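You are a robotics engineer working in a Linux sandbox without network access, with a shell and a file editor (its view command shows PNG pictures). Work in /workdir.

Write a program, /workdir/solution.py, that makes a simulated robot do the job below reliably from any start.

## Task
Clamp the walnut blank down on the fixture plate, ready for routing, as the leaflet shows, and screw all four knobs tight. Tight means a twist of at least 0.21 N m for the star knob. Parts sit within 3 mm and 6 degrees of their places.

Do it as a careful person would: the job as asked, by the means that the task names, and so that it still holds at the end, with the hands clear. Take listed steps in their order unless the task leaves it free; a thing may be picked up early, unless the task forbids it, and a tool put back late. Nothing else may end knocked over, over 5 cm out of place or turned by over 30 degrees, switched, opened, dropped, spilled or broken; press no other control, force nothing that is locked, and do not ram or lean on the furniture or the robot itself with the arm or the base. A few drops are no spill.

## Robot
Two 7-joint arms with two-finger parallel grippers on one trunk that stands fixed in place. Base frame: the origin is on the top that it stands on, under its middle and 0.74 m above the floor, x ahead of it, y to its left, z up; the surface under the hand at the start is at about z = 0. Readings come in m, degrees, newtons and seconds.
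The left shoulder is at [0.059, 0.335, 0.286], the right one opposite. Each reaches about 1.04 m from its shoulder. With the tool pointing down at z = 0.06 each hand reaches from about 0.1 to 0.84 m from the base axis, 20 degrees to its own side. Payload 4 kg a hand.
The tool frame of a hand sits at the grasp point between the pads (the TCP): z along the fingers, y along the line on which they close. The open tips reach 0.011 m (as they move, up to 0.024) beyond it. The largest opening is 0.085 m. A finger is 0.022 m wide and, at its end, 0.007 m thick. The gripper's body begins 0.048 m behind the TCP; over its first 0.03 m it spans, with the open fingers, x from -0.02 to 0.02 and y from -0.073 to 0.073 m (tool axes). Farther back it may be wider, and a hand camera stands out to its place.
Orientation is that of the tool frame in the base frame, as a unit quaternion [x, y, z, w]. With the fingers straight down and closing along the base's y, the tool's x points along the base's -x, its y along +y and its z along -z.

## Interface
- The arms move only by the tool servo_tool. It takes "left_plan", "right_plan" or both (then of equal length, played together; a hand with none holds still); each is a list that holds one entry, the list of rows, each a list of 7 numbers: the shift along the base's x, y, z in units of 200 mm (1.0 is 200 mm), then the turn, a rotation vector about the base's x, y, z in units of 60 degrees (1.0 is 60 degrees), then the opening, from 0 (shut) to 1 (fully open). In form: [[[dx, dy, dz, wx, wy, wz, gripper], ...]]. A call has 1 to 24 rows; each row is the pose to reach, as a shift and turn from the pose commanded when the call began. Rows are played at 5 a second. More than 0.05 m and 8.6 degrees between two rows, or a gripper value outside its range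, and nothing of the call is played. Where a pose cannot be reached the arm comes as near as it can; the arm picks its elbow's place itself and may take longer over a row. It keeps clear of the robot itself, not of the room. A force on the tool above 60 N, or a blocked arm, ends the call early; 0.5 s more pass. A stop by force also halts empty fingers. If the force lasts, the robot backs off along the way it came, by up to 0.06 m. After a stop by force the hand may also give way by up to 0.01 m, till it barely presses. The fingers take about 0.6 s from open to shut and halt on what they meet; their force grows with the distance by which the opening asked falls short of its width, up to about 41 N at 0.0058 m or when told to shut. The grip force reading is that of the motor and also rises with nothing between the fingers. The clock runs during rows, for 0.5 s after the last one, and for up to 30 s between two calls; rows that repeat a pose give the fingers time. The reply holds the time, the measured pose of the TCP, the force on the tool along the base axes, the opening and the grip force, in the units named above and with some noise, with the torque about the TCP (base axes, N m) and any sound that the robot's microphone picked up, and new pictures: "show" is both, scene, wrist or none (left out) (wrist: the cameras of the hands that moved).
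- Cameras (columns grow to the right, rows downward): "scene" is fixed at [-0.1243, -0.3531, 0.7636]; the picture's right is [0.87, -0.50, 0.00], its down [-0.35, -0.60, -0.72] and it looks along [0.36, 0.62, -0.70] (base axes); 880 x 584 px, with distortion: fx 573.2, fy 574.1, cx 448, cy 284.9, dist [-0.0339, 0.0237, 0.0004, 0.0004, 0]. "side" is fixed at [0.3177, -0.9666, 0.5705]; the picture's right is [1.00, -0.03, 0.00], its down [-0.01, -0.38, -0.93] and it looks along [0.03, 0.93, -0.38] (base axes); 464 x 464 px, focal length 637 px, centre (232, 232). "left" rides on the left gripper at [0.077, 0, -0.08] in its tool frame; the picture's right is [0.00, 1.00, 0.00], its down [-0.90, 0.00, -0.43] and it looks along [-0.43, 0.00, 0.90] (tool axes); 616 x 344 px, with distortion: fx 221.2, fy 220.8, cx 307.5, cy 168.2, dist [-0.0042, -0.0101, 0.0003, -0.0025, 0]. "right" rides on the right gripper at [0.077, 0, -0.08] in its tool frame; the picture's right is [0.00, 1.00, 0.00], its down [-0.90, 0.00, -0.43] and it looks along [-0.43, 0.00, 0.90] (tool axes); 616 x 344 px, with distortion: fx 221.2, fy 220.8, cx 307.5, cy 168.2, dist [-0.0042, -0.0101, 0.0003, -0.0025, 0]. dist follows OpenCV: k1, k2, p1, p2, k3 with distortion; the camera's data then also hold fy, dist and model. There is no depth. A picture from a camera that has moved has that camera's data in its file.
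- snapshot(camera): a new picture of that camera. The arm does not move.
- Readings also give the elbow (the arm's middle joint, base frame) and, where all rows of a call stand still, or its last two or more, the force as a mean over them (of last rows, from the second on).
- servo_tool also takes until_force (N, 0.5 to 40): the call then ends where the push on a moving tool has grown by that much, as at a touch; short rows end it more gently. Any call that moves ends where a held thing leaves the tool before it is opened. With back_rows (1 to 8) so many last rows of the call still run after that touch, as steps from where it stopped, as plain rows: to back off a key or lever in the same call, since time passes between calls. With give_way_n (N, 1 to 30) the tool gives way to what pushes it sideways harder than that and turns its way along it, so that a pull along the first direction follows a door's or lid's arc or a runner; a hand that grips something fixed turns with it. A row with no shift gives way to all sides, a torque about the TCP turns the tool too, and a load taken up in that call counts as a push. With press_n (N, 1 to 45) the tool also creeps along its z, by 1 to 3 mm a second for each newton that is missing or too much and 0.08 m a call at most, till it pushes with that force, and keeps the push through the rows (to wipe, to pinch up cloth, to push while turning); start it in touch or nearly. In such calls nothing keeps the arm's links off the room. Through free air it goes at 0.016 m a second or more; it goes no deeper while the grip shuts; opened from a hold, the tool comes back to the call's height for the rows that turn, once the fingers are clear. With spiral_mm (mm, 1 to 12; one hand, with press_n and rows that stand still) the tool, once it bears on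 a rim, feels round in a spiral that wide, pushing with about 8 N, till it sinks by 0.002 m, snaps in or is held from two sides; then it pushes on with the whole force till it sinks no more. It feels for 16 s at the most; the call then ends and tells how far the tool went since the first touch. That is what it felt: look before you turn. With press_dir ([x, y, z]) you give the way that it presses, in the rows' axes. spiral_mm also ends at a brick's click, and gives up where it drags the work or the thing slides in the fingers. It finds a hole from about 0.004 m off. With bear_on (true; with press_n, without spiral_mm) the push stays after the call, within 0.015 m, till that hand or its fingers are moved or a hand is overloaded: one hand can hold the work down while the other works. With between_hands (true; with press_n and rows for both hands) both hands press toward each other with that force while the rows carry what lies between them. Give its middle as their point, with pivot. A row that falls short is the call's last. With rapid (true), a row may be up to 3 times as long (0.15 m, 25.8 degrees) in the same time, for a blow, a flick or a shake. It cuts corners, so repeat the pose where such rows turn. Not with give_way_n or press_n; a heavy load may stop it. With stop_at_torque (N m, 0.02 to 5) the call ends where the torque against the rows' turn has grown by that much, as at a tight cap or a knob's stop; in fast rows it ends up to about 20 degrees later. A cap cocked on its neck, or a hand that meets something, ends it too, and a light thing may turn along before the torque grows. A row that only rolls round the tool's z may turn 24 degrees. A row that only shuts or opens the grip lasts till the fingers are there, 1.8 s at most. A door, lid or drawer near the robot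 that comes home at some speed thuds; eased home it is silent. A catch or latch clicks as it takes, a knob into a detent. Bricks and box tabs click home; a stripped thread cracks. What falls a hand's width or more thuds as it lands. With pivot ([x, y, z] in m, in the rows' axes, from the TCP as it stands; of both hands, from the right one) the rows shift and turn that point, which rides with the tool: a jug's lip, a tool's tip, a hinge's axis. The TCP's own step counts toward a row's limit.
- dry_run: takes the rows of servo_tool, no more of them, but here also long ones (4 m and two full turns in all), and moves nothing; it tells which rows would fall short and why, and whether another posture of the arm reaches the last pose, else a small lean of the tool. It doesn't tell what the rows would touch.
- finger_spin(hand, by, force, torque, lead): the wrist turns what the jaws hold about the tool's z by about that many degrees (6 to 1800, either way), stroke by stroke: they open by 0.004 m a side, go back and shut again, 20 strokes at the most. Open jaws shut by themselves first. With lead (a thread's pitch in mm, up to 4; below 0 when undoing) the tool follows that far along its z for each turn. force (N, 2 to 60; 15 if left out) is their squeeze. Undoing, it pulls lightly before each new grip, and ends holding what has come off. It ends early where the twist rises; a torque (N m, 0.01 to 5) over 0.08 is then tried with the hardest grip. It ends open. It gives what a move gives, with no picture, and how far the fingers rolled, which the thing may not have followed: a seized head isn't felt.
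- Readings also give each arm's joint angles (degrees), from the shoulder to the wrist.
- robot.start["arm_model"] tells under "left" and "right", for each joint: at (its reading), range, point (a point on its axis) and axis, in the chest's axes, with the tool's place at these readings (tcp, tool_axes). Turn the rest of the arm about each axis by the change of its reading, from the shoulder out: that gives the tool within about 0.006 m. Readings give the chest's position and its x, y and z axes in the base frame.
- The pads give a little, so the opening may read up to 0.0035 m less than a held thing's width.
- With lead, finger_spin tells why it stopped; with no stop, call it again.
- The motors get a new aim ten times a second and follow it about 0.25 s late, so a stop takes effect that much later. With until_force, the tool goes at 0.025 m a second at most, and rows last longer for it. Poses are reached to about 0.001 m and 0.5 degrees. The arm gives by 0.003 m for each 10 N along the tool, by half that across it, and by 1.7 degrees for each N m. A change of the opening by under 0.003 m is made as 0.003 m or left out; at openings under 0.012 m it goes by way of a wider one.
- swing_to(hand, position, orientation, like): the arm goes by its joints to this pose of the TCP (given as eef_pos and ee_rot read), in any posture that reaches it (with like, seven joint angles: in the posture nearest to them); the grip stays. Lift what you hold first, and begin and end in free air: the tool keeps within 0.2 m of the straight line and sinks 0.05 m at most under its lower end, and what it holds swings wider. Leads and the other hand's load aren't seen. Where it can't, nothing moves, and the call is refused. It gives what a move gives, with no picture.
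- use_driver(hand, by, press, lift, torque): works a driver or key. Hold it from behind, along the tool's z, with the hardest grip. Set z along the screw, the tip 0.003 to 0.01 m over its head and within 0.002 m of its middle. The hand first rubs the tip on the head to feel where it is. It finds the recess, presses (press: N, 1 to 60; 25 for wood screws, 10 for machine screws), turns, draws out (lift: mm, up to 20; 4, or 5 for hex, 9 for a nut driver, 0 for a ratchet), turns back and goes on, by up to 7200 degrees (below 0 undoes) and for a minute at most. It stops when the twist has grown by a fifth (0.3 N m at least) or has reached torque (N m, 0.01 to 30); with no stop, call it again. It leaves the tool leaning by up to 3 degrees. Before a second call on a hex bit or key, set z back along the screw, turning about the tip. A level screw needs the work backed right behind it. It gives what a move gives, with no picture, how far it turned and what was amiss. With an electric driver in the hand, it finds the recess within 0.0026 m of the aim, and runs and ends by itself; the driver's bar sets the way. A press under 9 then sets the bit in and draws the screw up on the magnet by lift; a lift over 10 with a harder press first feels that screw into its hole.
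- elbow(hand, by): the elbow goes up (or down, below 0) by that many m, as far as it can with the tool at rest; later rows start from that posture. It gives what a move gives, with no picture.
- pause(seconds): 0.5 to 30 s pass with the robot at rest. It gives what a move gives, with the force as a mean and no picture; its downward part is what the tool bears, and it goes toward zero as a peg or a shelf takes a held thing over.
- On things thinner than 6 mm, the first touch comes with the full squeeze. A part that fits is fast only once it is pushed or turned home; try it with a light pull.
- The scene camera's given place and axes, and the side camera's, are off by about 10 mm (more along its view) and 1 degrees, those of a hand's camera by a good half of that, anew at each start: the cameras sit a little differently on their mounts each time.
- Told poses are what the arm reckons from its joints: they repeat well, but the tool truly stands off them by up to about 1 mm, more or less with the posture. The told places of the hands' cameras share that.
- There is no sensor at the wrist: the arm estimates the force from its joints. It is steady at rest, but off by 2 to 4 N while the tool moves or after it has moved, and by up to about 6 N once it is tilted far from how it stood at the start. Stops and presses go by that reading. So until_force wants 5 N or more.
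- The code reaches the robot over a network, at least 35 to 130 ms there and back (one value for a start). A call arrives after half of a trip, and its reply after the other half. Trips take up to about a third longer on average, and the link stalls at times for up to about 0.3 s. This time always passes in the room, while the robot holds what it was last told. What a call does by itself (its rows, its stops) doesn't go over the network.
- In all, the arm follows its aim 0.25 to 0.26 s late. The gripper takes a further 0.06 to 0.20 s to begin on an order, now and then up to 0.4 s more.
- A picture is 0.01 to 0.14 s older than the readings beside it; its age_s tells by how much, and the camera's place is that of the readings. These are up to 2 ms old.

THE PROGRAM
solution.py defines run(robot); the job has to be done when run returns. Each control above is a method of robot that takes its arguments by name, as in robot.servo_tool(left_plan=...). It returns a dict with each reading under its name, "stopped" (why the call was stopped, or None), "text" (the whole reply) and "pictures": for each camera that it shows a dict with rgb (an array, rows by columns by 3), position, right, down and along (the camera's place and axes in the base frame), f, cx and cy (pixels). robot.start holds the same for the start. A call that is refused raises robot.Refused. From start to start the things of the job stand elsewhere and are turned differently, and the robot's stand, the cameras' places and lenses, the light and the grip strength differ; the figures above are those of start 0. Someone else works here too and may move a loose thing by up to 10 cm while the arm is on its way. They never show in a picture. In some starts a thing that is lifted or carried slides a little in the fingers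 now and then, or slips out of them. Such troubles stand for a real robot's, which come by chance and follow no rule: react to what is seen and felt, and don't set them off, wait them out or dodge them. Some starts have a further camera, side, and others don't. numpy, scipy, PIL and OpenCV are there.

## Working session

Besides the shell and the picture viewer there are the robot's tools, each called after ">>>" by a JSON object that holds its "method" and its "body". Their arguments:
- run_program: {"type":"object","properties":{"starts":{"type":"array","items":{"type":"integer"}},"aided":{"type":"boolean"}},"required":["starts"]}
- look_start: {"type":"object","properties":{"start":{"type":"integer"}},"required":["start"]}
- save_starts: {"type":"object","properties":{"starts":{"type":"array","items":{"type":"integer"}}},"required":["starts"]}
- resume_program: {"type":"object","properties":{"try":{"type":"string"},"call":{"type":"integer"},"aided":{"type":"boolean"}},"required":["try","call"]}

Start 0 reads:
t: 0.0
left_eef_pos: [0.3824, 0.5422, 0.3381]
left_ee_rot: [0.0, 1.0, 0.0, 0.0]
left_ft_force: [0.0, 0.0, 0.0]
left_wrist_torque: [0.0, 0.0, 0.0]
left_finger_gap: 0.0853
left_finger_force: 0.0
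left_joint angles: [-10.2, 10.6, 28.8, 89.9, -5.2, 80.7, -140.5]
left_elbow: [0.1378, 0.35, 0.6989]
right_eef_pos: [0.3738, 0.0466, 0.2861]
right_ee_rot: [0.0, 1.0, 0.0, 0.0]
right_ft_force: [0.0, 0.0, 0.0]
right_wrist_torque: [0.0, 0.0, 0.0]
right_finger_gap: 0.0853
right_finger_force: 0.0
right_joint angles: [50.1, 25.9, 0.0, 76.8, 0.0, 77.4, 129.9]
right_elbow: [0.1818, -0.193, 0.6639]
chest position: [-0.0001, -0.0001, 0.286]
chest axes: [[1.0, 0.0, 0.0], [0.0, 1.0, 0.0], [0.0, 0.0, 1.0]]
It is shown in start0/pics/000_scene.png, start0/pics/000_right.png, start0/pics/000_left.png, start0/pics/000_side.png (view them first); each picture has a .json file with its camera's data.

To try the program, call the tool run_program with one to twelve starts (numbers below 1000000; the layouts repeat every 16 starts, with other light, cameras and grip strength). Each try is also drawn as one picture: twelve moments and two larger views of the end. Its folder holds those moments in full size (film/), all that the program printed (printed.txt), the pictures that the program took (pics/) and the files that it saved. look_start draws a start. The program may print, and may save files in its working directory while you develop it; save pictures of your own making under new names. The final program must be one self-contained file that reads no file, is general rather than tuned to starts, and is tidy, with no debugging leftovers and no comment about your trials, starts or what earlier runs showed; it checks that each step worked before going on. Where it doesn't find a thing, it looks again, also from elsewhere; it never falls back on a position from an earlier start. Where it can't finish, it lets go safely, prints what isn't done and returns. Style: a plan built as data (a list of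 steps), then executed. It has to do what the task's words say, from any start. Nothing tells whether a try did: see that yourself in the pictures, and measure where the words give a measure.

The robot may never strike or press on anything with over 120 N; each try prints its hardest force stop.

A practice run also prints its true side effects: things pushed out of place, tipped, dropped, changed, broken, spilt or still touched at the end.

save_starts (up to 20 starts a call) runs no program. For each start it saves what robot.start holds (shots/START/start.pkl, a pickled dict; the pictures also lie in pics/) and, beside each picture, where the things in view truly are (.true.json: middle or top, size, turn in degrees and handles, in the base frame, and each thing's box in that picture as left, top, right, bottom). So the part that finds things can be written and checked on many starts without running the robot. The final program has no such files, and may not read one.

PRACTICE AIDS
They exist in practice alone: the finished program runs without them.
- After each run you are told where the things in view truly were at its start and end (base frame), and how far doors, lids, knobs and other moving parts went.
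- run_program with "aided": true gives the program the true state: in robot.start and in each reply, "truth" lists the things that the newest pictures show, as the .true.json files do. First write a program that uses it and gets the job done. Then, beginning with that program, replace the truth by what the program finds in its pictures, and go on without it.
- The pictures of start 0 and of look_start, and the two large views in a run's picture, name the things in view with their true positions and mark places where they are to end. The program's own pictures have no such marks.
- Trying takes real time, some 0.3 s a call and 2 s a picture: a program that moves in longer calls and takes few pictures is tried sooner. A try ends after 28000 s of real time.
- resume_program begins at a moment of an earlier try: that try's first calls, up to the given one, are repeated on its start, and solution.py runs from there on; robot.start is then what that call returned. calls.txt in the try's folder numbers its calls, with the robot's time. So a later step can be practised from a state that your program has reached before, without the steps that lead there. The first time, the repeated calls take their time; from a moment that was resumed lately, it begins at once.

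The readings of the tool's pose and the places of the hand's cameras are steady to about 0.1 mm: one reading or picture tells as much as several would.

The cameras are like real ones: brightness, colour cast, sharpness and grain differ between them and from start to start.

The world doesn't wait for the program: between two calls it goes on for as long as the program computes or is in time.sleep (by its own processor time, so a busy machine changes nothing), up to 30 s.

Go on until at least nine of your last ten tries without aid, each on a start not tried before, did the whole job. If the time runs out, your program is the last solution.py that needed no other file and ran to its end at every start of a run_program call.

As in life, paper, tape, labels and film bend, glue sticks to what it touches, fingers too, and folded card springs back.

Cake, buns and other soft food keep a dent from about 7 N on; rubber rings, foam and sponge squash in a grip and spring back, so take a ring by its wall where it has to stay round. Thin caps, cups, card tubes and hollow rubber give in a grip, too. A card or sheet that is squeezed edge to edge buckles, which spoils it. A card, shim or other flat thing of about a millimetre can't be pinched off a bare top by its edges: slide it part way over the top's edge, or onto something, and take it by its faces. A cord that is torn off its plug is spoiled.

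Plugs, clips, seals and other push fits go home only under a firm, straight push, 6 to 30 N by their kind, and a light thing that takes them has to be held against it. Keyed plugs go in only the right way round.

```bash
cd /workdir; ls -laR . | head -50; cat start0/pics/*.json; nproc; python3 -V; free -g
```

```text
.:
total 16
drwxr-xr-x  4 agent agent 4096 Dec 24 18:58 .
drwxr-xr-x 22 root  root  4096 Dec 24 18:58 ..
drwxr-xr-x  2 agent agent 4096 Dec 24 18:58 pics
drwxr-xr-x  3 agent agent 4096 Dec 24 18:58 start0

./pics:
total 8
drwxr-xr-x 2 agent agent 4096 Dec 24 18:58 .
drwxr-xr-x 4 agent agent 4096 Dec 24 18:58 ..

./start0:
total 12
drwxr-xr-x 3 agent agent 4096 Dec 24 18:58 .
drwxr-xr-x 4 agent agent 4096 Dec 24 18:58 ..
drwxr-xr-x 2 agent agent 4096 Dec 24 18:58 pics

./start0/pics:
total 1620
drwxr-xr-x 2 agent agent   4096 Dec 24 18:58 .
drwxr-xr-x 3 agent agent   4096 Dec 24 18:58 ..
-rw-r--r-- 1 agent agent    274 Jan  1  1970 000_left.json
-rw-r--r-- 1 agent agent 297441 Jan  1  1970 000_left.png
-rw-r--r-- 1 agent agent    277 Jan  1  1970 000_right.json
-rw-r--r-- 1 agent agent 287371 Jan  1  1970 000_right.png
-rw-r--r-- 1 agent agent    277 Jan  1  1970 000_scene.json
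-rw-r--r-- 1 agent agent 757303 Jan  1  1970 000_scene.png
-rw-r--r-- 1 agent agent    199 Jan  1  1970 000_side.json
-rw-r--r-- 1 agent agent 284059 Jan  1  1970 000_side.png
{"position": [0.3063, 0.5419, 0.4183], "right": [0.0004, 1.0, -0.0], "down": [0.9024, -0.0004, 0.4307], "along": [0.4307, -0.0002, -0.9024], "f": 221.2, "cx": 307.5, "cy": 168.2, "fy": 220.8, "dist": [-0.0042, -0.0101, 0.0003, -0.0025, 0], "model": "radial", "age_s": 0.032}{"position": [0.2972, 0.0469, 0.3662], "right": [0.0014, 1.0, -0.0001], "down": [0.9027, -0.0012, 0.4304], "along": [0.4304, -0.0007, -0.9027], "f": 221.2, "cx": 307.5, "cy": 168.2, "fy": 220.8, "dist": [-0.0042, -0.0101, 0.0003, -0.0025, 0], "model": "radial", "age_s": 0.039}{"position": [-0.1243, -0.3531, 0.7636], "right": [0.8684, -0.4959, 0.0], "down": [-0.3452, -0.6045, -0.7179], "along": [0.356, 0.6235, -0.6961], "f": 573.2, "cx": 448.0, "cy": 284.9, "fy": 574.1, "dist": [-0.0339, 0.0237, 0.0004, 0.0004, 0], "model": "radial", "age_s": 0.036}{"position": [0.3177, -0.9666, 0.5705], "right": [0.9996, -0.0297, 0.0], "down": [-0.0112, -0.3754, -0.9268], "along": [0.0275, 0.9264, -0.3756], "f": 637.4, "cx": 232.0, "cy": 232.0, "age_s": 0.021}2
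Python 3.13.15
               total        used        free      shared  buff/cache   available
Mem:               3           0           3           0           0           3
Swap:              0           0           0
```

View /workdir/start0/pics/000_scene.png

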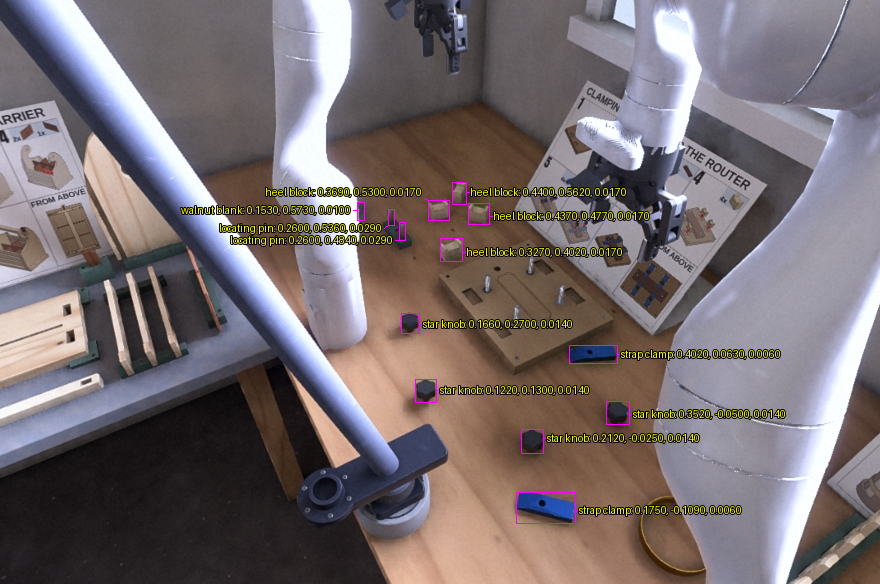

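View /workdir/start0/pics/000_right.png

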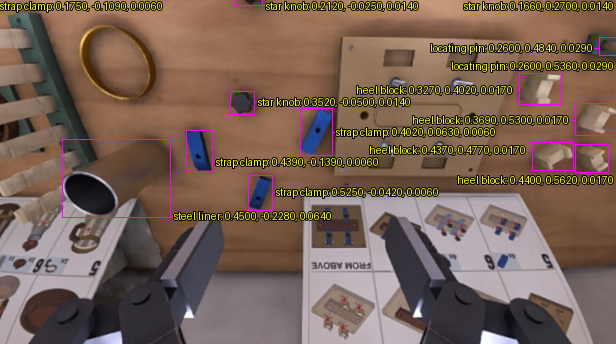

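View /workdir/start0/pics/000_left.png

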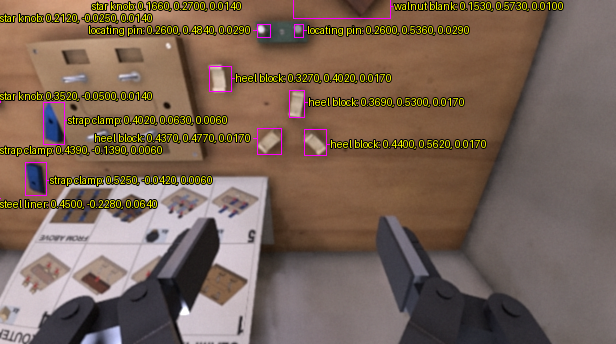

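View /workdir/start0/pics/000_side.png

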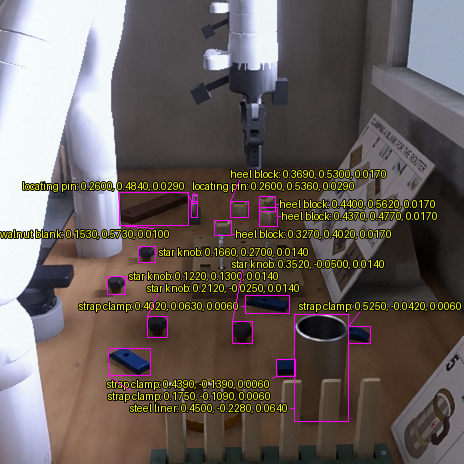

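>>> {"method": "save_starts", "body": {"starts": [0,1,2,3,4,5,6,7,8,9,10,11,12,13,14,15]}}

```text
shots/0: start.pkl, pics/000_scene.true.json, pics/000_right.true.json, pics/000_left.true.json, pics/000_side.true.json
shots/1: start.pkl, pics/000_scene.true.json, pics/000_right.true.json, pics/000_left.true.json, pics/000_side.true.json
shots/2: start.pkl, pics/000_scene.true.json, pics/000_right.true.json, pics/000_left.true.json, pics/000_side.true.json
shots/3: start.pkl, pics/000_scene.true.json, pics/000_right.true.json, pics/000_left.true.json, pics/000_side.true.json
shots/4: start.pkl, pics/000_scene.true.json, pics/000_right.true.json, pics/000_left.true.json, pics/000_side.true.json
shots/5: start.pkl, pics/000_scene.true.json, pics/000_right.true.json, pics/000_left.true.json, pics/000_side.true.json
shots/6: start.pkl, pics/000_scene.true.json, pics/000_right.true.json, pics/000_left.true.json, pics/000_side.true.json
shots/7: start.pkl, pics/000_scene.true.json, pics/000_right.true.json, pics/000_left.true.json, pics/000_side.true.json
shots/8: start.pkl, pics/000_scene.true.json, pics/000_right.true.json, pics/000_left.true.json, pics/000_side.true.json
shots/9: start.pkl, pics/000_scene.true.json, pics/000_right.true.json, pics/000_left.true.json, pics/000_side.true.json
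shots/10: start.pkl, pics/000_scene.true.json, pics/000_right.true.json, pics/000_left.true.json, pics/000_side.true.json
shots/11: start.pkl, pics/000_scene.true.json, pics/000_right.true.json, pics/000_left.true.json, pics/000_side.true.json
shots/12: start.pkl, pics/000_scene.true.json, pics/000_right.true.json, pics/000_left.true.json, pics/000_side.true.json
shots/13: start.pkl, pics/000_scene.true.json, pics/000_right.true.json, pics/000_left.true.json, pics/000_side.true.json
shots/14: start.pkl, pics/000_scene.true.json, pics/000_right.true.json, pics/000_left.true.json, pics/000_side.true.json
shots/15: start.pkl, pics/000_scene.true.json, pics/000_right.true.json, pics/000_left.true.json, pics/000_side.true.json
```

```bash
cd /workdir; ls shots/0 shots/0/pics; cat shots/0/pics/000_scene.true.json; echo; python3 -c "
import pickle
d=pickle.load(open('shots/0/start.pkl','rb'))
for k,v in d.items():
    if k=='pictures':
        for c,p in v.items(): print(c,{a:(b if a!='rgb' else b.shape) for a,b in p.items()})
    else: print(k,repr(v))
"; pip list 2>/dev/null
```

```text
shots/0:
pics
start.pkl

shots/0/pics:
000_left.json
000_left.png
000_left.true.json
000_right.json
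000_right.png
000_right.true.json
000_scene.json
000_scene.png
000_scene.true.json
000_side.json
000_side.png
000_side.true.json
{"time_s": 0.0, "things": [{"name": "locating pin", "centre": [0.26, 0.536, 0.029], "size": [0.012, 0.012, 0.05], "yaw": -90.0, "tilt": 0, "foot_top_z": [0.004, 0.054], "box": [388, 209, 394, 225]}, {"name": "locating pin", "centre": [0.26, 0.484, 0.029], "size": [0.012, 0.012, 0.05], "yaw": -90.0, "tilt": 0, "foot_top_z": [0.004, 0.054], "box": [399, 222, 405, 240]}, {"name": "walnut blank", "centre": [0.153, 0.573, 0.01], "size": [0.2, 0.056, 0.019], "yaw": 50.0, "tilt": 0, "foot_top_z": [0.0, 0.019], "box": [357, 202, 364, 220]}, {"name": "heel block", "centre": [0.44, 0.562, 0.017], "size": [0.04, 0.02, 0.033], "yaw": 44.0, "tilt": 0, "foot_top_z": [0.0, 0.033], "box": [452, 182, 466, 204]}, {"name": "strap clamp", "centre": [0.525, -0.042, 0.006], "size": [0.024, 0.075, 0.012], "yaw": 67.0, "tilt": 0, "foot_top_z": [0.0, 0.012]}, {"name": "heel block", "centre": [0.327, 0.402, 0.017], "size": [0.04, 0.02, 0.033], "yaw": 0.0, "tilt": 0, "foot_top_z": [0.0, 0.033], "box": [440, 238, 462, 261]}, {"name": "strap clamp", "centre": [0.402, 0.063, 0.006], "size": [0.024, 0.075, 0.012], "yaw": -115.0, "tilt": 0, "foot_top_z": [0.0, 0.012], "box": [569, 345, 617, 363]}, {"name": "heel block", "centre": [0.369, 0.53, 0.017], "size": [0.04, 0.02, 0.033], "yaw": -12.0, "tilt": 0, "foot_top_z": [0.0, 0.033], "box": [428, 200, 449, 220]}, {"name": "strap clamp", "centre": [0.439, -0.139, 0.006], "size": [0.024, 0.075, 0.012], "yaw": 92.0, "tilt": 0, "foot_top_z": [0.0, 0.012]}, {"name": "heel block", "centre": [0.437, 0.477, 0.017], "size": [0.04, 0.02, 0.033], "yaw": -48.0, "tilt": 0, "foot_top_z": [0.0, 0.033], "box": [468, 203, 489, 224]}, {"name": "strap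 clamp", "centre": [0.175, -0.109, 0.006], "size": [0.024, 0.075, 0.012], "yaw": -135.0, "tilt": 0, "foot_top_z": [0.0, 0.012], "box": [516, 492, 575, 523]}, {"name": "star knob", "centre": [0.166, 0.27, 0.014], "size": [0.03, 0.034, 0.027], "yaw": -86.0, "tilt": 0, "foot_top_z": [0.0, 0.027], "box": [401, 313, 419, 333]}, {"name": "star knob", "centre": [0.212, -0.025, 0.014], "size": [0.03, 0.034, 0.027], "yaw": 27.0, "tilt": 0, "foot_top_z": [0.0, 0.027], "box": [521, 429, 543, 453]}, {"name": "star knob", "centre": [0.122, 0.13, 0.014], "size": [0.03, 0.034, 0.027], "yaw": 35.0, "tilt": 0, "foot_top_z": [0.0, 0.027], "box": [415, 379, 436, 402]}, {"name": "star knob", "centre": [0.352, -0.05, 0.014], "size": [0.03, 0.034, 0.027], "yaw": 128.0, "tilt": 0, "foot_top_z": [0.0, 0.027], "box": [606, 401, 629, 424]}, {"name": "steel liner", "centre": [0.45, -0.228, 0.064], "size": [0.068, 0.067, 0.127], "yaw": -90.0, "tilt": 0, "foot_top_z": [0.0, 0.127]}]}
stopped None
text 't: 0.0\nleft_eef_pos: [0.3824, 0.5422, 0.3381]\nleft_ee_rot: [0.0, 1.0, 0.0, 0.0]\nleft_ft_force: [0.0, 0.0, 0.0]\nleft_wrist_torque: [0.0, 0.0, 0.0]\nleft_finger_gap: 0.0853\nleft_finger_force: 0.0\nleft_joint angles: [-10.2, 10.6, 28.8, 89.9, -5.2, 80.7, -140.5]\nleft_elbow: [0.1378, 0.35, 0.6989]\nright_eef_pos: [0.3738, 0.0466, 0.2861]\nright_ee_rot: [0.0, 1.0, 0.0, 0.0]\nright_ft_force: [0.0, 0.0, 0.0]\nright_wrist_torque: [0.0, 0.0, 0.0]\nright_finger_gap: 0.0853\nright_finger_force: 0.0\nright_joint angles: [50.1, 25.9, 0.0, 76.8, 0.0, 77.4, 129.9]\nright_elbow: [0.1818, -0.193, 0.6639]\nchest position: [-0.0001, -0.0001, 0.286]\nchest axes: [[1.0, 0.0, 0.0], [0.0, 1.0, 0.0], [0.0, 0.0, 1.0]]'
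t 0.0
left_eef_pos [0.3824, 0.5422, 0.3381]
left_ee_rot [0.0, 1.0, 0.0, 0.0]
left_ft_force [0.0, 0.0, 0.0]
left_wrist_torque [0.0, 0.0, 0.0]
left_finger_gap 0.0853
left_finger_force 0.0
left_joint angles [-10.2, 10.6, 28.8, 89.9, -5.2, 80.7, -140.5]
left_elbow [0.1378, 0.35, 0.6989]
right_eef_pos [0.3738, 0.0466, 0.2861]
right_ee_rot [0.0, 1.0, 0.0, 0.0]
right_ft_force [0.0, 0.0, 0.0]
right_wrist_torque [0.0, 0.0, 0.0]
right_finger_gap 0.0853
right_finger_force 0.0
right_joint angles [50.1, 25.9, 0.0, 76.8, 0.0, 77.4, 129.9]
right_elbow [0.1818, -0.193, 0.6639]
chest position [-0.0001, -0.0001, 0.286]
chest axes [[1.0, 0.0, 0.0], [0.0, 1.0, 0.0], [0.0, 0.0, 1.0]]
scene {'position': array([-0.1243, -0.3531,  0.7636]), 'right': array([ 0.8684, -0.4959,  0.    ]), 'down': array([-0.3452, -0.6045, -0.7179]), 'along': array([ 0.356 ,  0.6235, -0.6961]), 'f': 573.2, 'cx': 448.0, 'cy': 284.9, 'fy': 574.1, 'dist': array([-0.0339,  0.0237,  0.0004,  0.0004,  0.    ]), 'model': 'radial', 'age_s': 0.036, 'rgb': (584, 880, 3)}
right {'position': array([0.2972, 0.0469, 0.3662]), 'right': array([ 1.4e-03,  1.0e+00, -1.0e-04]), 'down': array([ 0.9027, -0.0012,  0.4304]), 'along': array([ 4.304e-01, -7.000e-04, -9.027e-01]), 'f': 221.2, 'cx': 307.5, 'cy': 168.2, 'fy': 220.8, 'dist': array([-0.0042, -0.0101,  0.0003, -0.0025,  0.    ]), 'model': 'radial', 'age_s': 0.039, 'rgb': (344, 616, 3)}
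left {'position': array([0.3063, 0.5419, 0.4183]), 'right': array([ 4.e-04,  1.e+00, -0.e+00]), 'down': array([ 9.024e-01, -4.000e-04,  4.307e-01]), 'along': array([ 4.307e-01, -2.000e-04, -9.024e-01]), 'f': 221.2, 'cx': 307.5, 'cy': 168.2, 'fy': 220.8, 'dist': array([-0.0042, -0.0101,  0.0003, -0.0025,  0.    ]), 'model': 'radial', 'age_s': 0.032, 'rgb': (344, 616, 3)}
side {'position': array([ 0.3177, -0.9666,  0.5705]), 'right': array([ 0.9996, -0.0297,  0.    ]), 'down': array([-0.0112, -0.3754, -0.9268]), 'along': array([ 0.0275,  0.9264, -0.3756]), 'f': 637.4, 'cx': 232.0, 'cy': 232.0, 'age_s': 0.021, 'rgb': (464, 464, 3)}
arm_model {'left': {'at': [-10.25, 10.64, 28.8, 89.94, -5.2, 80.72, -140.53], 'range': [[-175.0, 175.0], [-126.0, 126.0], [-175.0, 175.0], [2.0, 145.0], [-175.0, 175.0], [-117.0, 117.0], [-175.0, 175.0]], 'point': [[0.06, 0.33, -0.1283], [0.059, 0.3353, 0.0], [0.0961, 0.3485, 0.2068], [0.1383, 0.3504, 0.413], [0.3011, 0.4762, 0.3789], [0.3819, 0.5425, 0.3619], [0.3821, 0.5424, 0.1944]], 'axis': [[0.0, 0.0, -1.0], [-0.1779, 0.9841, 0.0], [0.1817, 0.0328, 0.9828], [-0.6219, 0.7781, 0.0889], [0.7619, 0.6274, -0.1608], [-0.6357, 0.772, -0.0004], [0.0006, -0.0001, -1.0]], 'slides': [False, False, False, False, False, False, False], 'tcp': [0.3822, 0.5424, 0.0524], 'tool_axes': [[-1.0, 0.0, -0.0006], [0.0, 1.0, -0.0001], [0.0006, -0.0001, -1.0]]}, 'right': {'at': [50.07, 25.85, -0.01, 76.78, 0.02, 77.36, 129.87], 'range': [[-175.0, 175.0], [-126.0, 126.0], [-175.0, 175.0], [2.0, 145.0], [-175.0, 175.0], [-117.0, 117.0], [-175.0, 175.0]], 'point': [[0.06, -0.33, -0.1283], [0.0641, -0.3334, 0.0], [0.1279, -0.2672, 0.1894], [0.1819, -0.1928, 0.3787], [0.3075, -0.0327, 0.3331], [0.3737, 0.0467, 0.3099], [0.3736, 0.0468, 0.1425]], 'axis': [[0.0, 0.0, 1.0],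 [-0.7669, 0.6418, 0.0], [-0.2799, -0.3344, -0.8999], [-0.767, 0.6417, 0.0001], [-0.6261, -0.7484, 0.2187], [-0.767, 0.6416, -0.0002], [-0.0002, 0.0001, 1.0]], 'slides': [False, False, False, False, False, False, False], 'tcp': [0.3736, 0.0468, 0.0004], 'tool_axes': [[-1.0, 0.0007, -0.0002], [0.0007, 1.0, -0.0001], [0.0002, -0.0001, -1.0]]}}
```

```bash
cd /workdir; cat > mont.py <<'E'
import sys, numpy as np
from PIL import Image
def mont(files,cols,out,scale=1.0):
    ims=[Image.open(f).convert('RGB') for f in files]
    ims=[i.resize((int(i.width*scale),int(i.height*scale)),Image.LANCZOS) for i in ims]
    w=max(i.width for i in ims);h=max(i.height for i in ims)
    rows=(len(ims)+cols-1)//cols
    M=Image.new('RGB',(w*cols,h*rows))
    for k,i in enumerate(ims): M.paste(i,((k%cols)*w,(k//cols)*h))
    M.save(out)
if __name__=='__main__':
    mont(sys.argv[4:],int(sys.argv[2]),sys.argv[1],float(sys.argv[3]))
E
mkdir -p v; python3 mont.py v/a.png 3 0.7 shots/{0,1,2,3,4,5,6,7,8}/pics/000_scene.png;  python3 mont.py v/b.png 3 0.7 shots/{9,10,11,12,13,14,15}/pics/000_scene.png
python3 - <<'E'
import pickle,json
for s in range(16):
    d=pickle.load(open(f'shots/{s}/start.pkl','rb'))
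    print(s,d['left_eef_pos'],d['right_eef_pos'],d['chest position'],d['arm_model']['left']['point'][1],{c:(p['rgb'].shape,p['f']) for c,p in d['pictures'].items()}, d['pictures']['scene']['position'])
E
```

```text
0 [0.3824, 0.5422, 0.3381] [0.3738, 0.0466, 0.2861] [-0.0001, -0.0001, 0.286] [0.059, 0.3353, 0.0] {'scene': ((584, 880, 3), 573.2), 'right': ((344, 616, 3), 221.2), 'left': ((344, 616, 3), 221.2), 'side': ((464, 464, 3), 637.4)} [-0.1243 -0.3531  0.7636]
1 [0.4317, 0.1593, 0.364] [0.4301, -0.1633, 0.2758] [-0.0, 0.0, 0.286] [0.06, 0.3354, 0.0] {'scene': ((584, 880, 3), 762.2), 'right': ((344, 616, 3), 221.2), 'left': ((344, 616, 3), 221.2), 'side': ((464, 464, 3), 388.2)} [-0.3559 -0.8761  0.9824]
2 [0.4528, 0.3004, 0.3438] [0.433, -0.1532, 0.3372] [0.0002, -0.0002, 0.2857] [0.0563, 0.3339, 0.0] {'scene': ((584, 880, 3), 762.2), 'right': ((344, 616, 3), 221.2), 'left': ((344, 616, 3), 221.2), 'side': ((464, 464, 3), 624.3)} [-0.7784 -1.1193  1.1035]
3 [0.5224, 0.3107, 0.2669] [0.367, -0.0824, 0.3316] [0.0001, 0.0, 0.2857] [0.0569, 0.3344, 0.0] {'scene': ((584, 880, 3), 633.3), 'right': ((344, 616, 3), 221.2), 'left': ((344, 616, 3), 221.2), 'side': ((464, 464, 3), 637.4)} [ 0.4482 -0.7584  0.7003]
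4 [0.4207, 0.3442, 0.3395] [0.4517, -0.086, 0.2657] [0.0002, 0.0, 0.2858] [0.0554, 0.3328, 0.0] {'scene': ((584, 880, 3), 542.5), 'right': ((344, 616, 3), 221.2), 'left': ((344, 616, 3), 221.2), 'side': ((464, 464, 3), 485.1)} [ 0.4654 -0.7109  0.7764]
5 [0.4853, 0.2447, 0.2647] [0.4232, -0.1784, 0.3508] [-0.0, 0.0, 0.2858] [0.059, 0.3353, 0.0] {'scene': ((584, 880, 3), 762.2), 'right': ((344, 616, 3), 221.2), 'left': ((344, 616, 3), 221.2), 'side': ((464, 464, 3), 512.7)} [-0.3845 -1.2427  1.188 ]
6 [0.4322, 0.3295, 0.263] [0.3754, -0.0276, 0.3189] [-0.0, 0.0, 0.2859] [0.0558, 0.3334, 0.0] {'scene': ((584, 880, 3), 538.9), 'right': ((344, 616, 3), 221.2), 'left': ((344, 616, 3), 221.2), 'side': ((464, 464, 3), 637.4)} [ 0.34   -0.5769  0.8879]
7 [0.414, 0.4797, 0.3308] [0.3762, -0.0012, 0.3657] [-0.0001, -0.0001, 0.2856] [0.0624, 0.3348, 0.0] {'scene': ((584, 880, 3), 762.2), 'right': ((344, 616, 3), 221.2), 'left': ((344, 616, 3), 221.2), 'side': ((464, 464, 3), 497.4)} [ 0.2979 -0.8217  1.1657]
8 [0.4035, 0.2206, 0.2816] [0.3616, -0.1054, 0.3507] [0.0, -0.0, 0.2858] [0.0585, 0.3352, 0.0] {'scene': ((584, 880, 3), 635.8), 'right': ((344, 616, 3), 221.2), 'left': ((344, 616, 3), 221.2), 'side': ((464, 464, 3), 491.9)} [ 0.4096 -0.7379  0.6481]
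9 [0.4847, 0.361, 0.3185] [0.3763, 0.0043, 0.31] [-0.0001, -0.0002, 0.286] [0.0616, 0.3351, 0.0] {'scene': ((584, 880, 3), 689.1), 'right': ((344, 616, 3), 221.2), 'left': ((344, 616, 3), 221.2), 'side': ((464, 464, 3), 637.4)} [-0.2747  0.6112  0.7711]
10 [0.4458, 0.1125, 0.2822] [0.489, -0.2357, 0.2766] [0.0001, 0.0001, 0.2857] [0.0606, 0.3353, 0.0] {'scene': ((584, 880, 3), 596.2), 'right': ((344, 616, 3), 221.2), 'left': ((344, 616, 3), 221.2), 'side': ((464, 464, 3), 637.4)} [ 0.3639 -0.9005  0.6858]
11 [0.4571, 0.429, 0.3389] [0.3759, -0.023, 0.2958] [-0.0002, 0.0, 0.2858] [0.0603, 0.3354, 0.0] {'scene': ((584, 880, 3), 526.6), 'right': ((344, 616, 3), 221.2), 'left': ((344, 616, 3), 221.2), 'side': ((464, 464, 3), 637.4)} [ 0.2203 -0.6646  0.8084]
12 [0.3692, 0.0714, 0.3585] [0.3551, -0.2917, 0.338] [-0.0001, -0.0001, 0.2858] [0.0625, 0.3348, 0.0] {'scene': ((584, 880, 3), 604.3), 'right': ((344, 616, 3), 221.2), 'left': ((344, 616, 3), 221.2), 'side': ((464, 464, 3), 607.5)} [-0.1076  0.3383  0.8834]
13 [0.3817, 0.5709, 0.3167] [0.3744, 0.0407, 0.3054] [0.0002, 0.0, 0.2857] [0.0581, 0.335, 0.0] {'scene': ((584, 880, 3), 762.2), 'right': ((344, 616, 3), 221.2), 'left': ((344, 616, 3), 221.2), 'side': ((464, 464, 3), 581.0)} [-0.7436 -0.7677  1.0856]
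14 [0.2078, 0.7817, 0.2832] [0.3713, 0.0595, 0.2927] [-0.0001, 0.0001, 0.286] [0.0554, 0.3328, 0.0] {'scene': ((584, 880, 3), 605.9), 'right': ((344, 616, 3), 221.2), 'left': ((344, 616, 3), 221.2), 'side': ((464, 464, 3), 637.4)} [ 0.0311 -0.1518  0.9135]
15 [0.4458, 0.1125, 0.3144] [0.4889, -0.2385, 0.3111] [-0.0001, 0.0, 0.2858] [0.0608, 0.3353, 0.0] {'scene': ((584, 880, 3), 659.9), 'right': ((344, 616, 3), 221.2), 'left': ((344, 616, 3), 221.2), 'side': ((464, 464, 3), 637.4)} [ 0.3581 -0.9017  0.6791]
```

View /workdir/v/a.png

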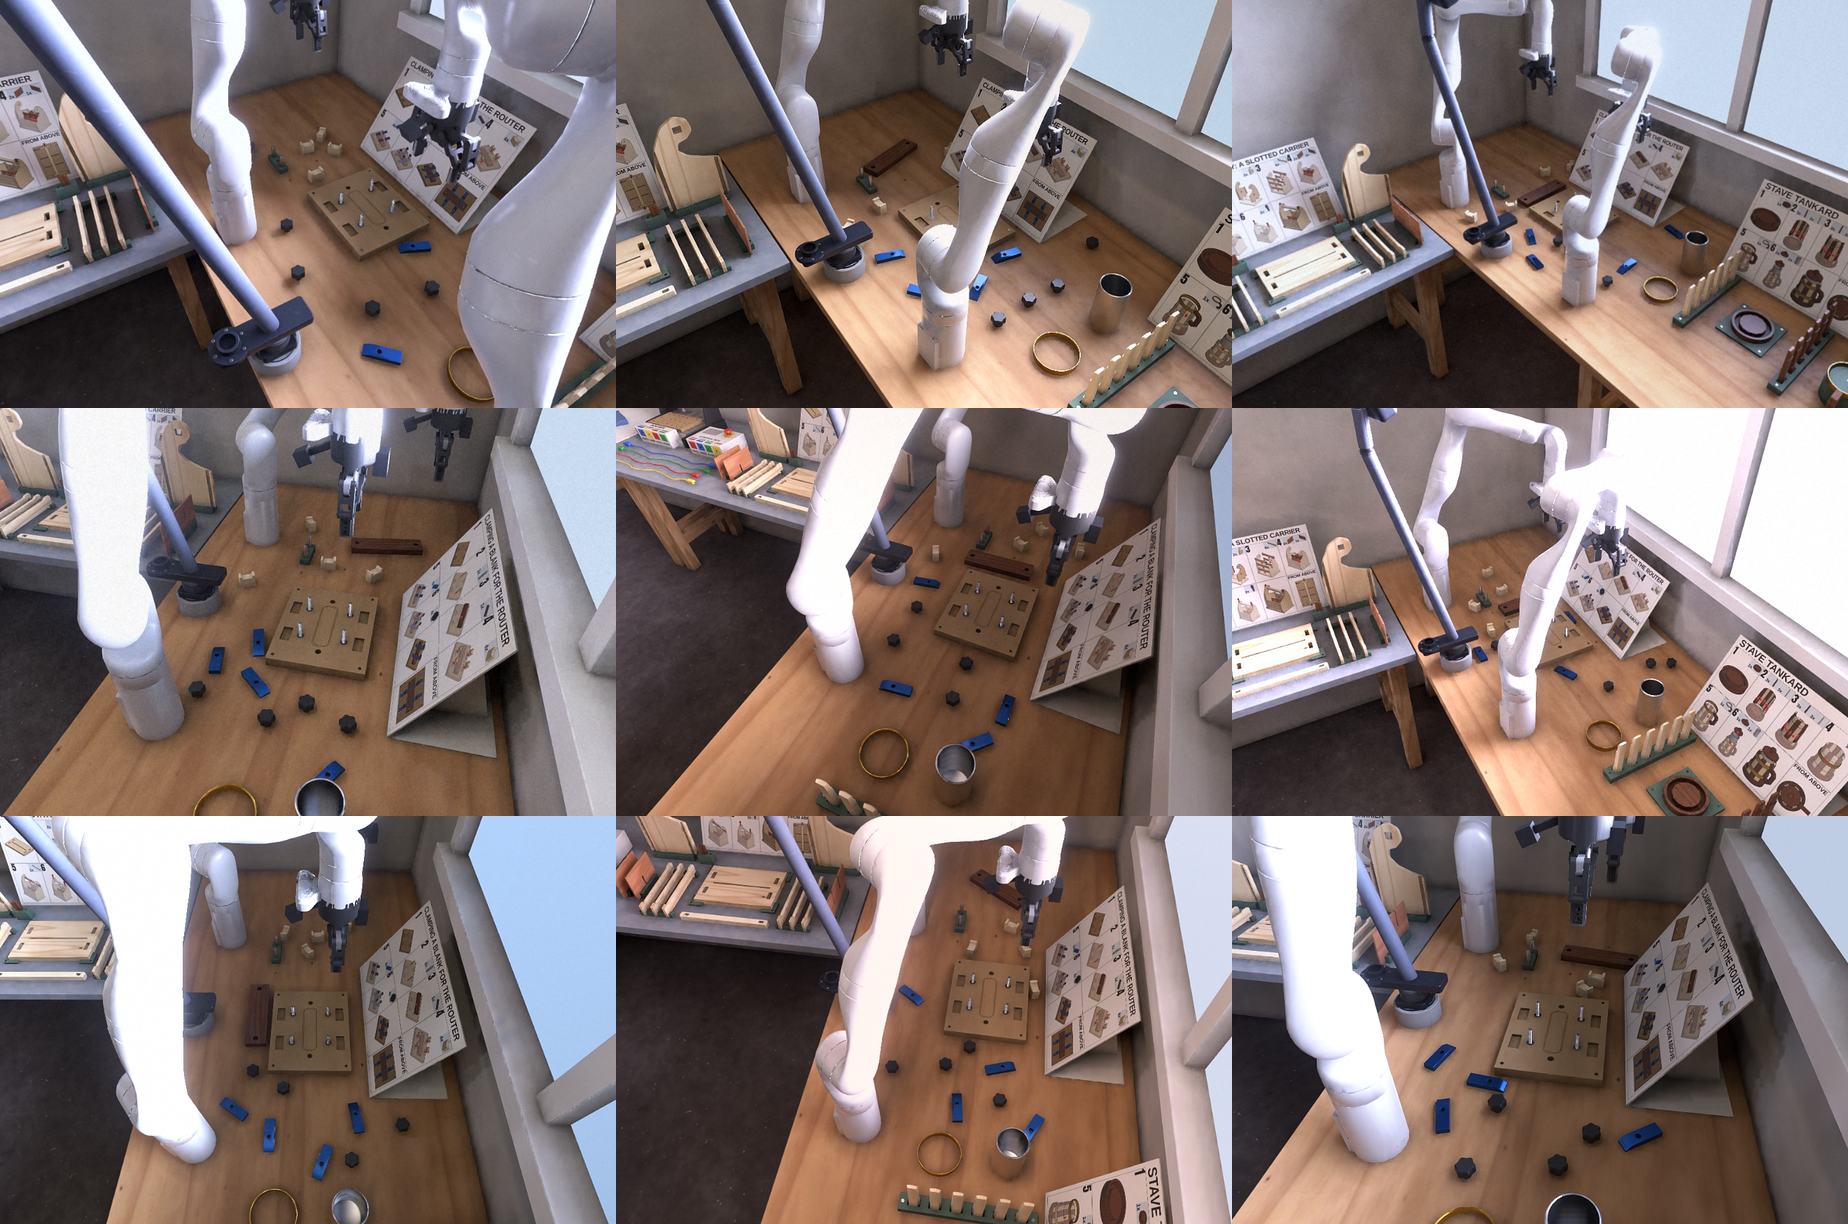

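View /workdir/v/b.png

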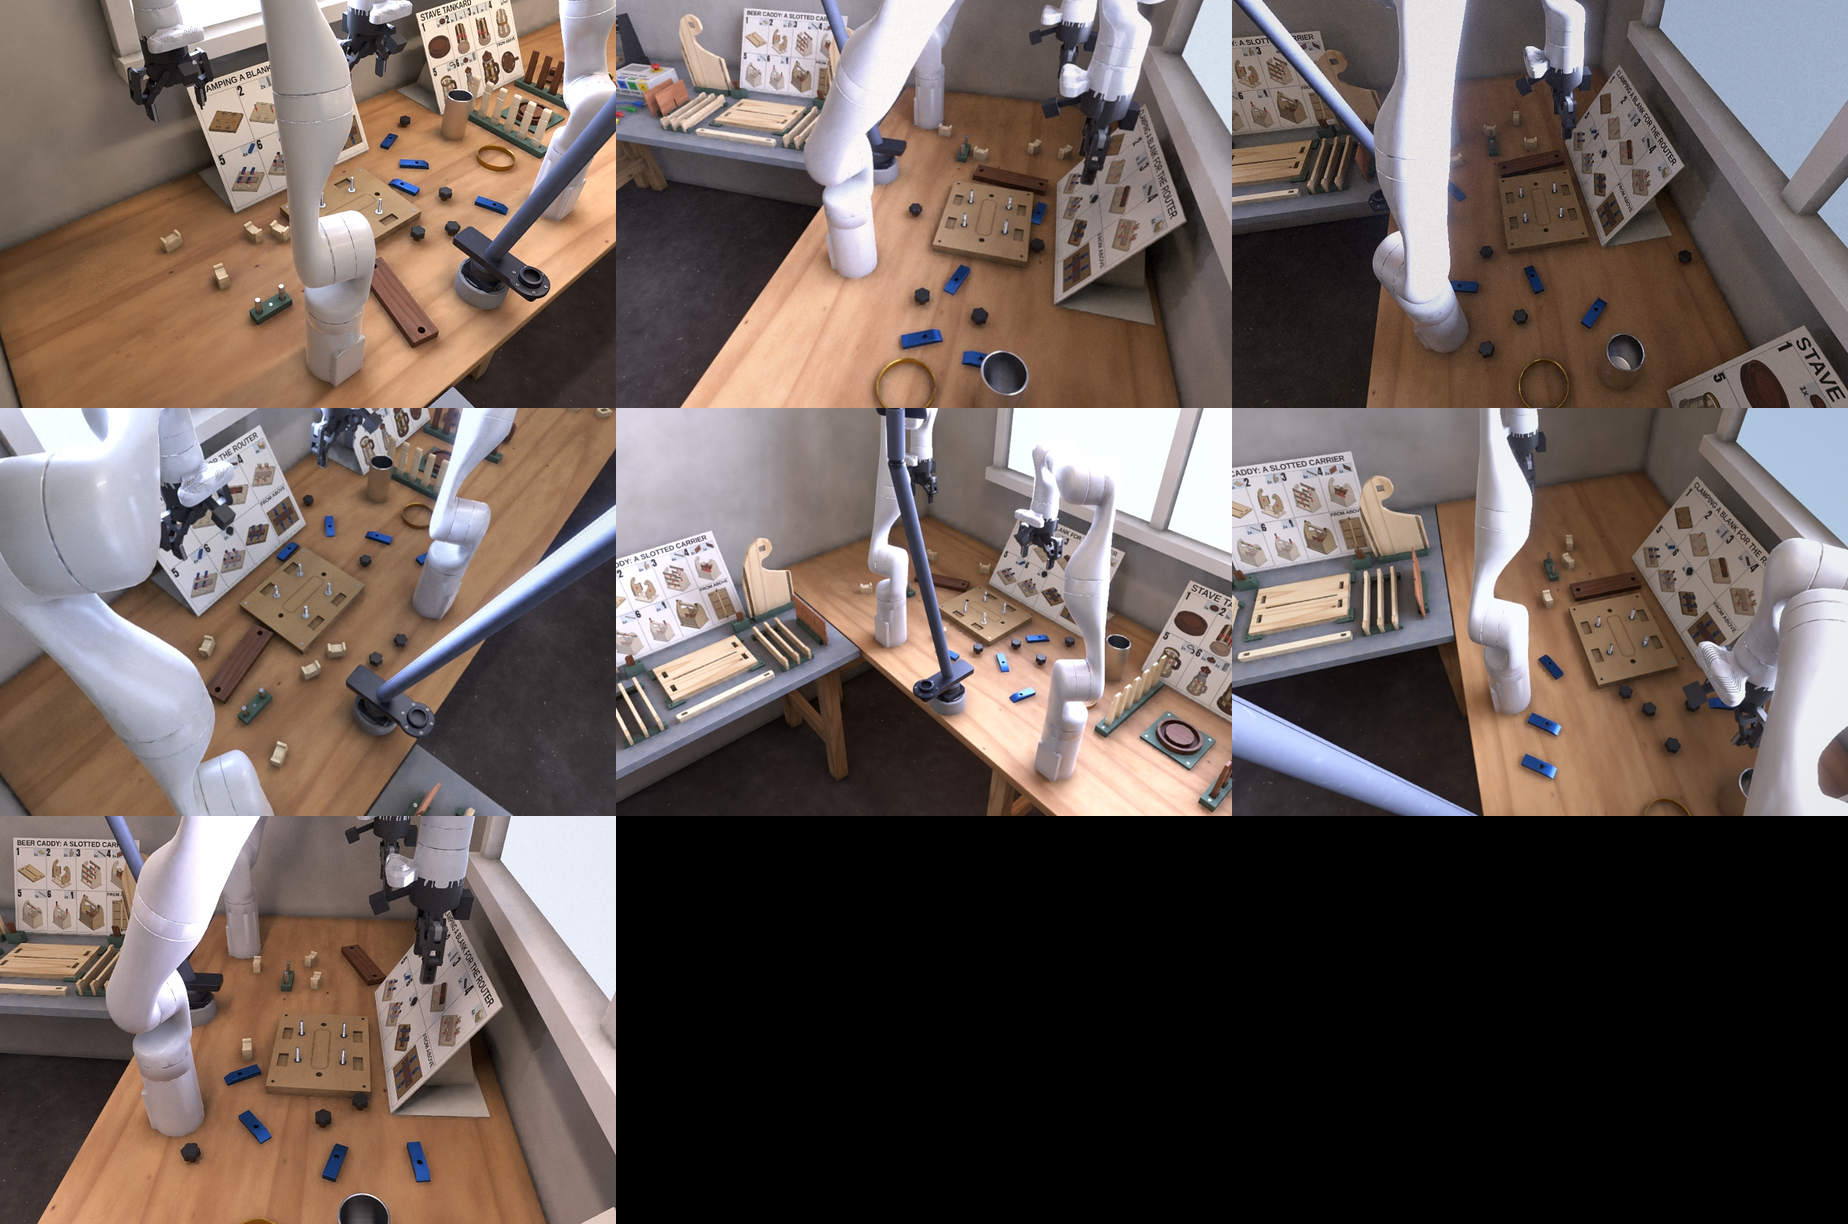

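```bash
cd /workdir; python3 - <<'E'
import json,glob,numpy as np,cv2
ims=[]
for s in range(16):
    T={}
    for f in glob.glob(f'shots/{s}/pics/*.true.json'):
        for t in json.load(open(f))['things']:
            T[(t['name'],tuple(t['centre']))]=t
    im=np.full((400,640,3),255,np.uint8)
    def P(x,y): return (int((0.85-y)*450),int((0.8-x)*450))
    for g in np.arange(-0.6,0.9,0.1):
        cv2.line(im,P(-0.1,g),P(0.8,g),(220,220,220) if abs(g)>1e-6 else (0,0,0)); cv2.line(im,P(g,-0.6),P(g,0.9),(220,220,220) if abs(g)>1e-6 else (0,0,0))
    for y in (0.33,-0.33): cv2.circle(im,P(0.06,y),21,(0,0,0),1)
    cnt={}
    for t in T.values():
        cnt[t['name']]=cnt.get(t['name'],0)+1
        a=np.radians(t['yaw']);c=t['centre'];sx,sy=t['size'][:2]
        R=np.array([[np.cos(a),-np.sin(a)],[np.sin(a),np.cos(a)]])
        pts=np.array([P(*(np.array(c[:2])+R@np.array([i*sx/2,j*sy/2]))) for i,j in((1,1),(1,-1),(-1,-1),(-1,1))])
        col={'strap clamp':(255,0,0),'star knob':(0,0,0),'heel block':(0,180,220),'walnut blank':(0,0,130),'locating pin':(0,160,0)}.get(t['name'],(200,0,200))
        cv2.polylines(im,[pts],True,col,2)
    cv2.putText(im,str(s),(5,25),0,0.9,(0,0,255),2)
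    print(s,cnt)
    ims.append(im)
cv2.imwrite('v/lay.png',np.vstack([np.hstack(ims[i*3:i*3+3]+[ims[0]*0]*(3-len(ims[i*3:i*3+3]))) for i in range(6)]))
E
cat > solution.py <<'E'
import numpy as np
from scipy.spatial.transform import Rotation as R
def run(robot):
    st=robot.start
    def goto(h,p,rot):
        r=robot.swing_to(hand=h,position=list(p),orientation=list(rot.as_quat()))
        print(r['text'])
    down=R.from_quat([0,1,0,0])
    goto('right',[0.3,-0.15,0.3],down)
    for p,tilt in (([0.42,0.28,0.30],-25),([0.47,0.36,0.25],-25),([0.47,0.18,0.25],-25),([0.45,0.36,0.12],-25),([0.45,0.18,0.12],-25)):
        goto('left',p,R.from_euler('y',tilt,degrees=True)*down)
        robot.snapshot(camera='left')
    goto('left',[0.36,0.25,0.16],down)
    robot.snapshot(camera='left')
    robot.snapshot(camera='scene')
E
```

```text
0 {'locating pin': 2, 'walnut blank': 1, 'heel block': 4, 'strap clamp': 4, 'star knob': 4, 'steel liner': 1}
1 {'locating pin': 2, 'walnut blank': 1, 'heel block': 4, 'strap clamp': 4, 'star knob': 4, 'fixture leaflet': 1}
2 {'locating pin': 2, 'walnut blank': 1, 'heel block': 4, 'strap clamp': 4, 'star knob': 4, 'fixture leaflet': 1}
3 {'locating pin': 2, 'walnut blank': 1, 'heel block': 4, 'strap clamp': 4, 'star knob': 4, 'fixture leaflet': 1}
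4 {'locating pin': 2, 'walnut blank': 1, 'heel block': 4, 'strap clamp': 4, 'star knob': 4, 'fixture leaflet': 1}
5 {'locating pin': 2, 'walnut blank': 1, 'heel block': 4, 'strap clamp': 4, 'star knob': 4, 'fixture leaflet': 1}
6 {'locating pin': 2, 'walnut blank': 1, 'heel block': 4, 'strap clamp': 4, 'star knob': 4, 'fixture leaflet': 1}
7 {'locating pin': 2, 'walnut blank': 1, 'heel block': 4, 'strap clamp': 4, 'star knob': 4, 'fixture leaflet': 1}
8 {'locating pin': 2, 'walnut blank': 1, 'heel block': 4, 'strap clamp': 4, 'star knob': 4, 'fixture leaflet': 1}
9 {'locating pin': 2, 'walnut blank': 1, 'heel block': 4, 'strap clamp': 4, 'star knob': 4, 'fixture leaflet': 1}
10 {'locating pin': 2, 'walnut blank': 1, 'heel block': 4, 'strap clamp': 4, 'star knob': 4, 'fixture leaflet': 1}
11 {'locating pin': 2, 'walnut blank': 1, 'heel block': 4, 'strap clamp': 4, 'star knob': 4, 'fixture leaflet': 1}
12 {'locating pin': 2, 'walnut blank': 1, 'heel block': 4, 'strap clamp': 4, 'star knob': 4, 'fixture leaflet': 1}
13 {'locating pin': 2, 'walnut blank': 1, 'heel block': 4, 'strap clamp': 4, 'star knob': 4, 'fixture leaflet': 1}
14 {'locating pin': 2, 'walnut blank': 1, 'heel block': 4, 'strap clamp': 4, 'star knob': 4, 'steel liner': 1}
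15 {'locating pin': 2, 'walnut blank': 1, 'heel block': 4, 'strap clamp': 4, 'star knob': 4, 'fixture leaflet': 1}
```

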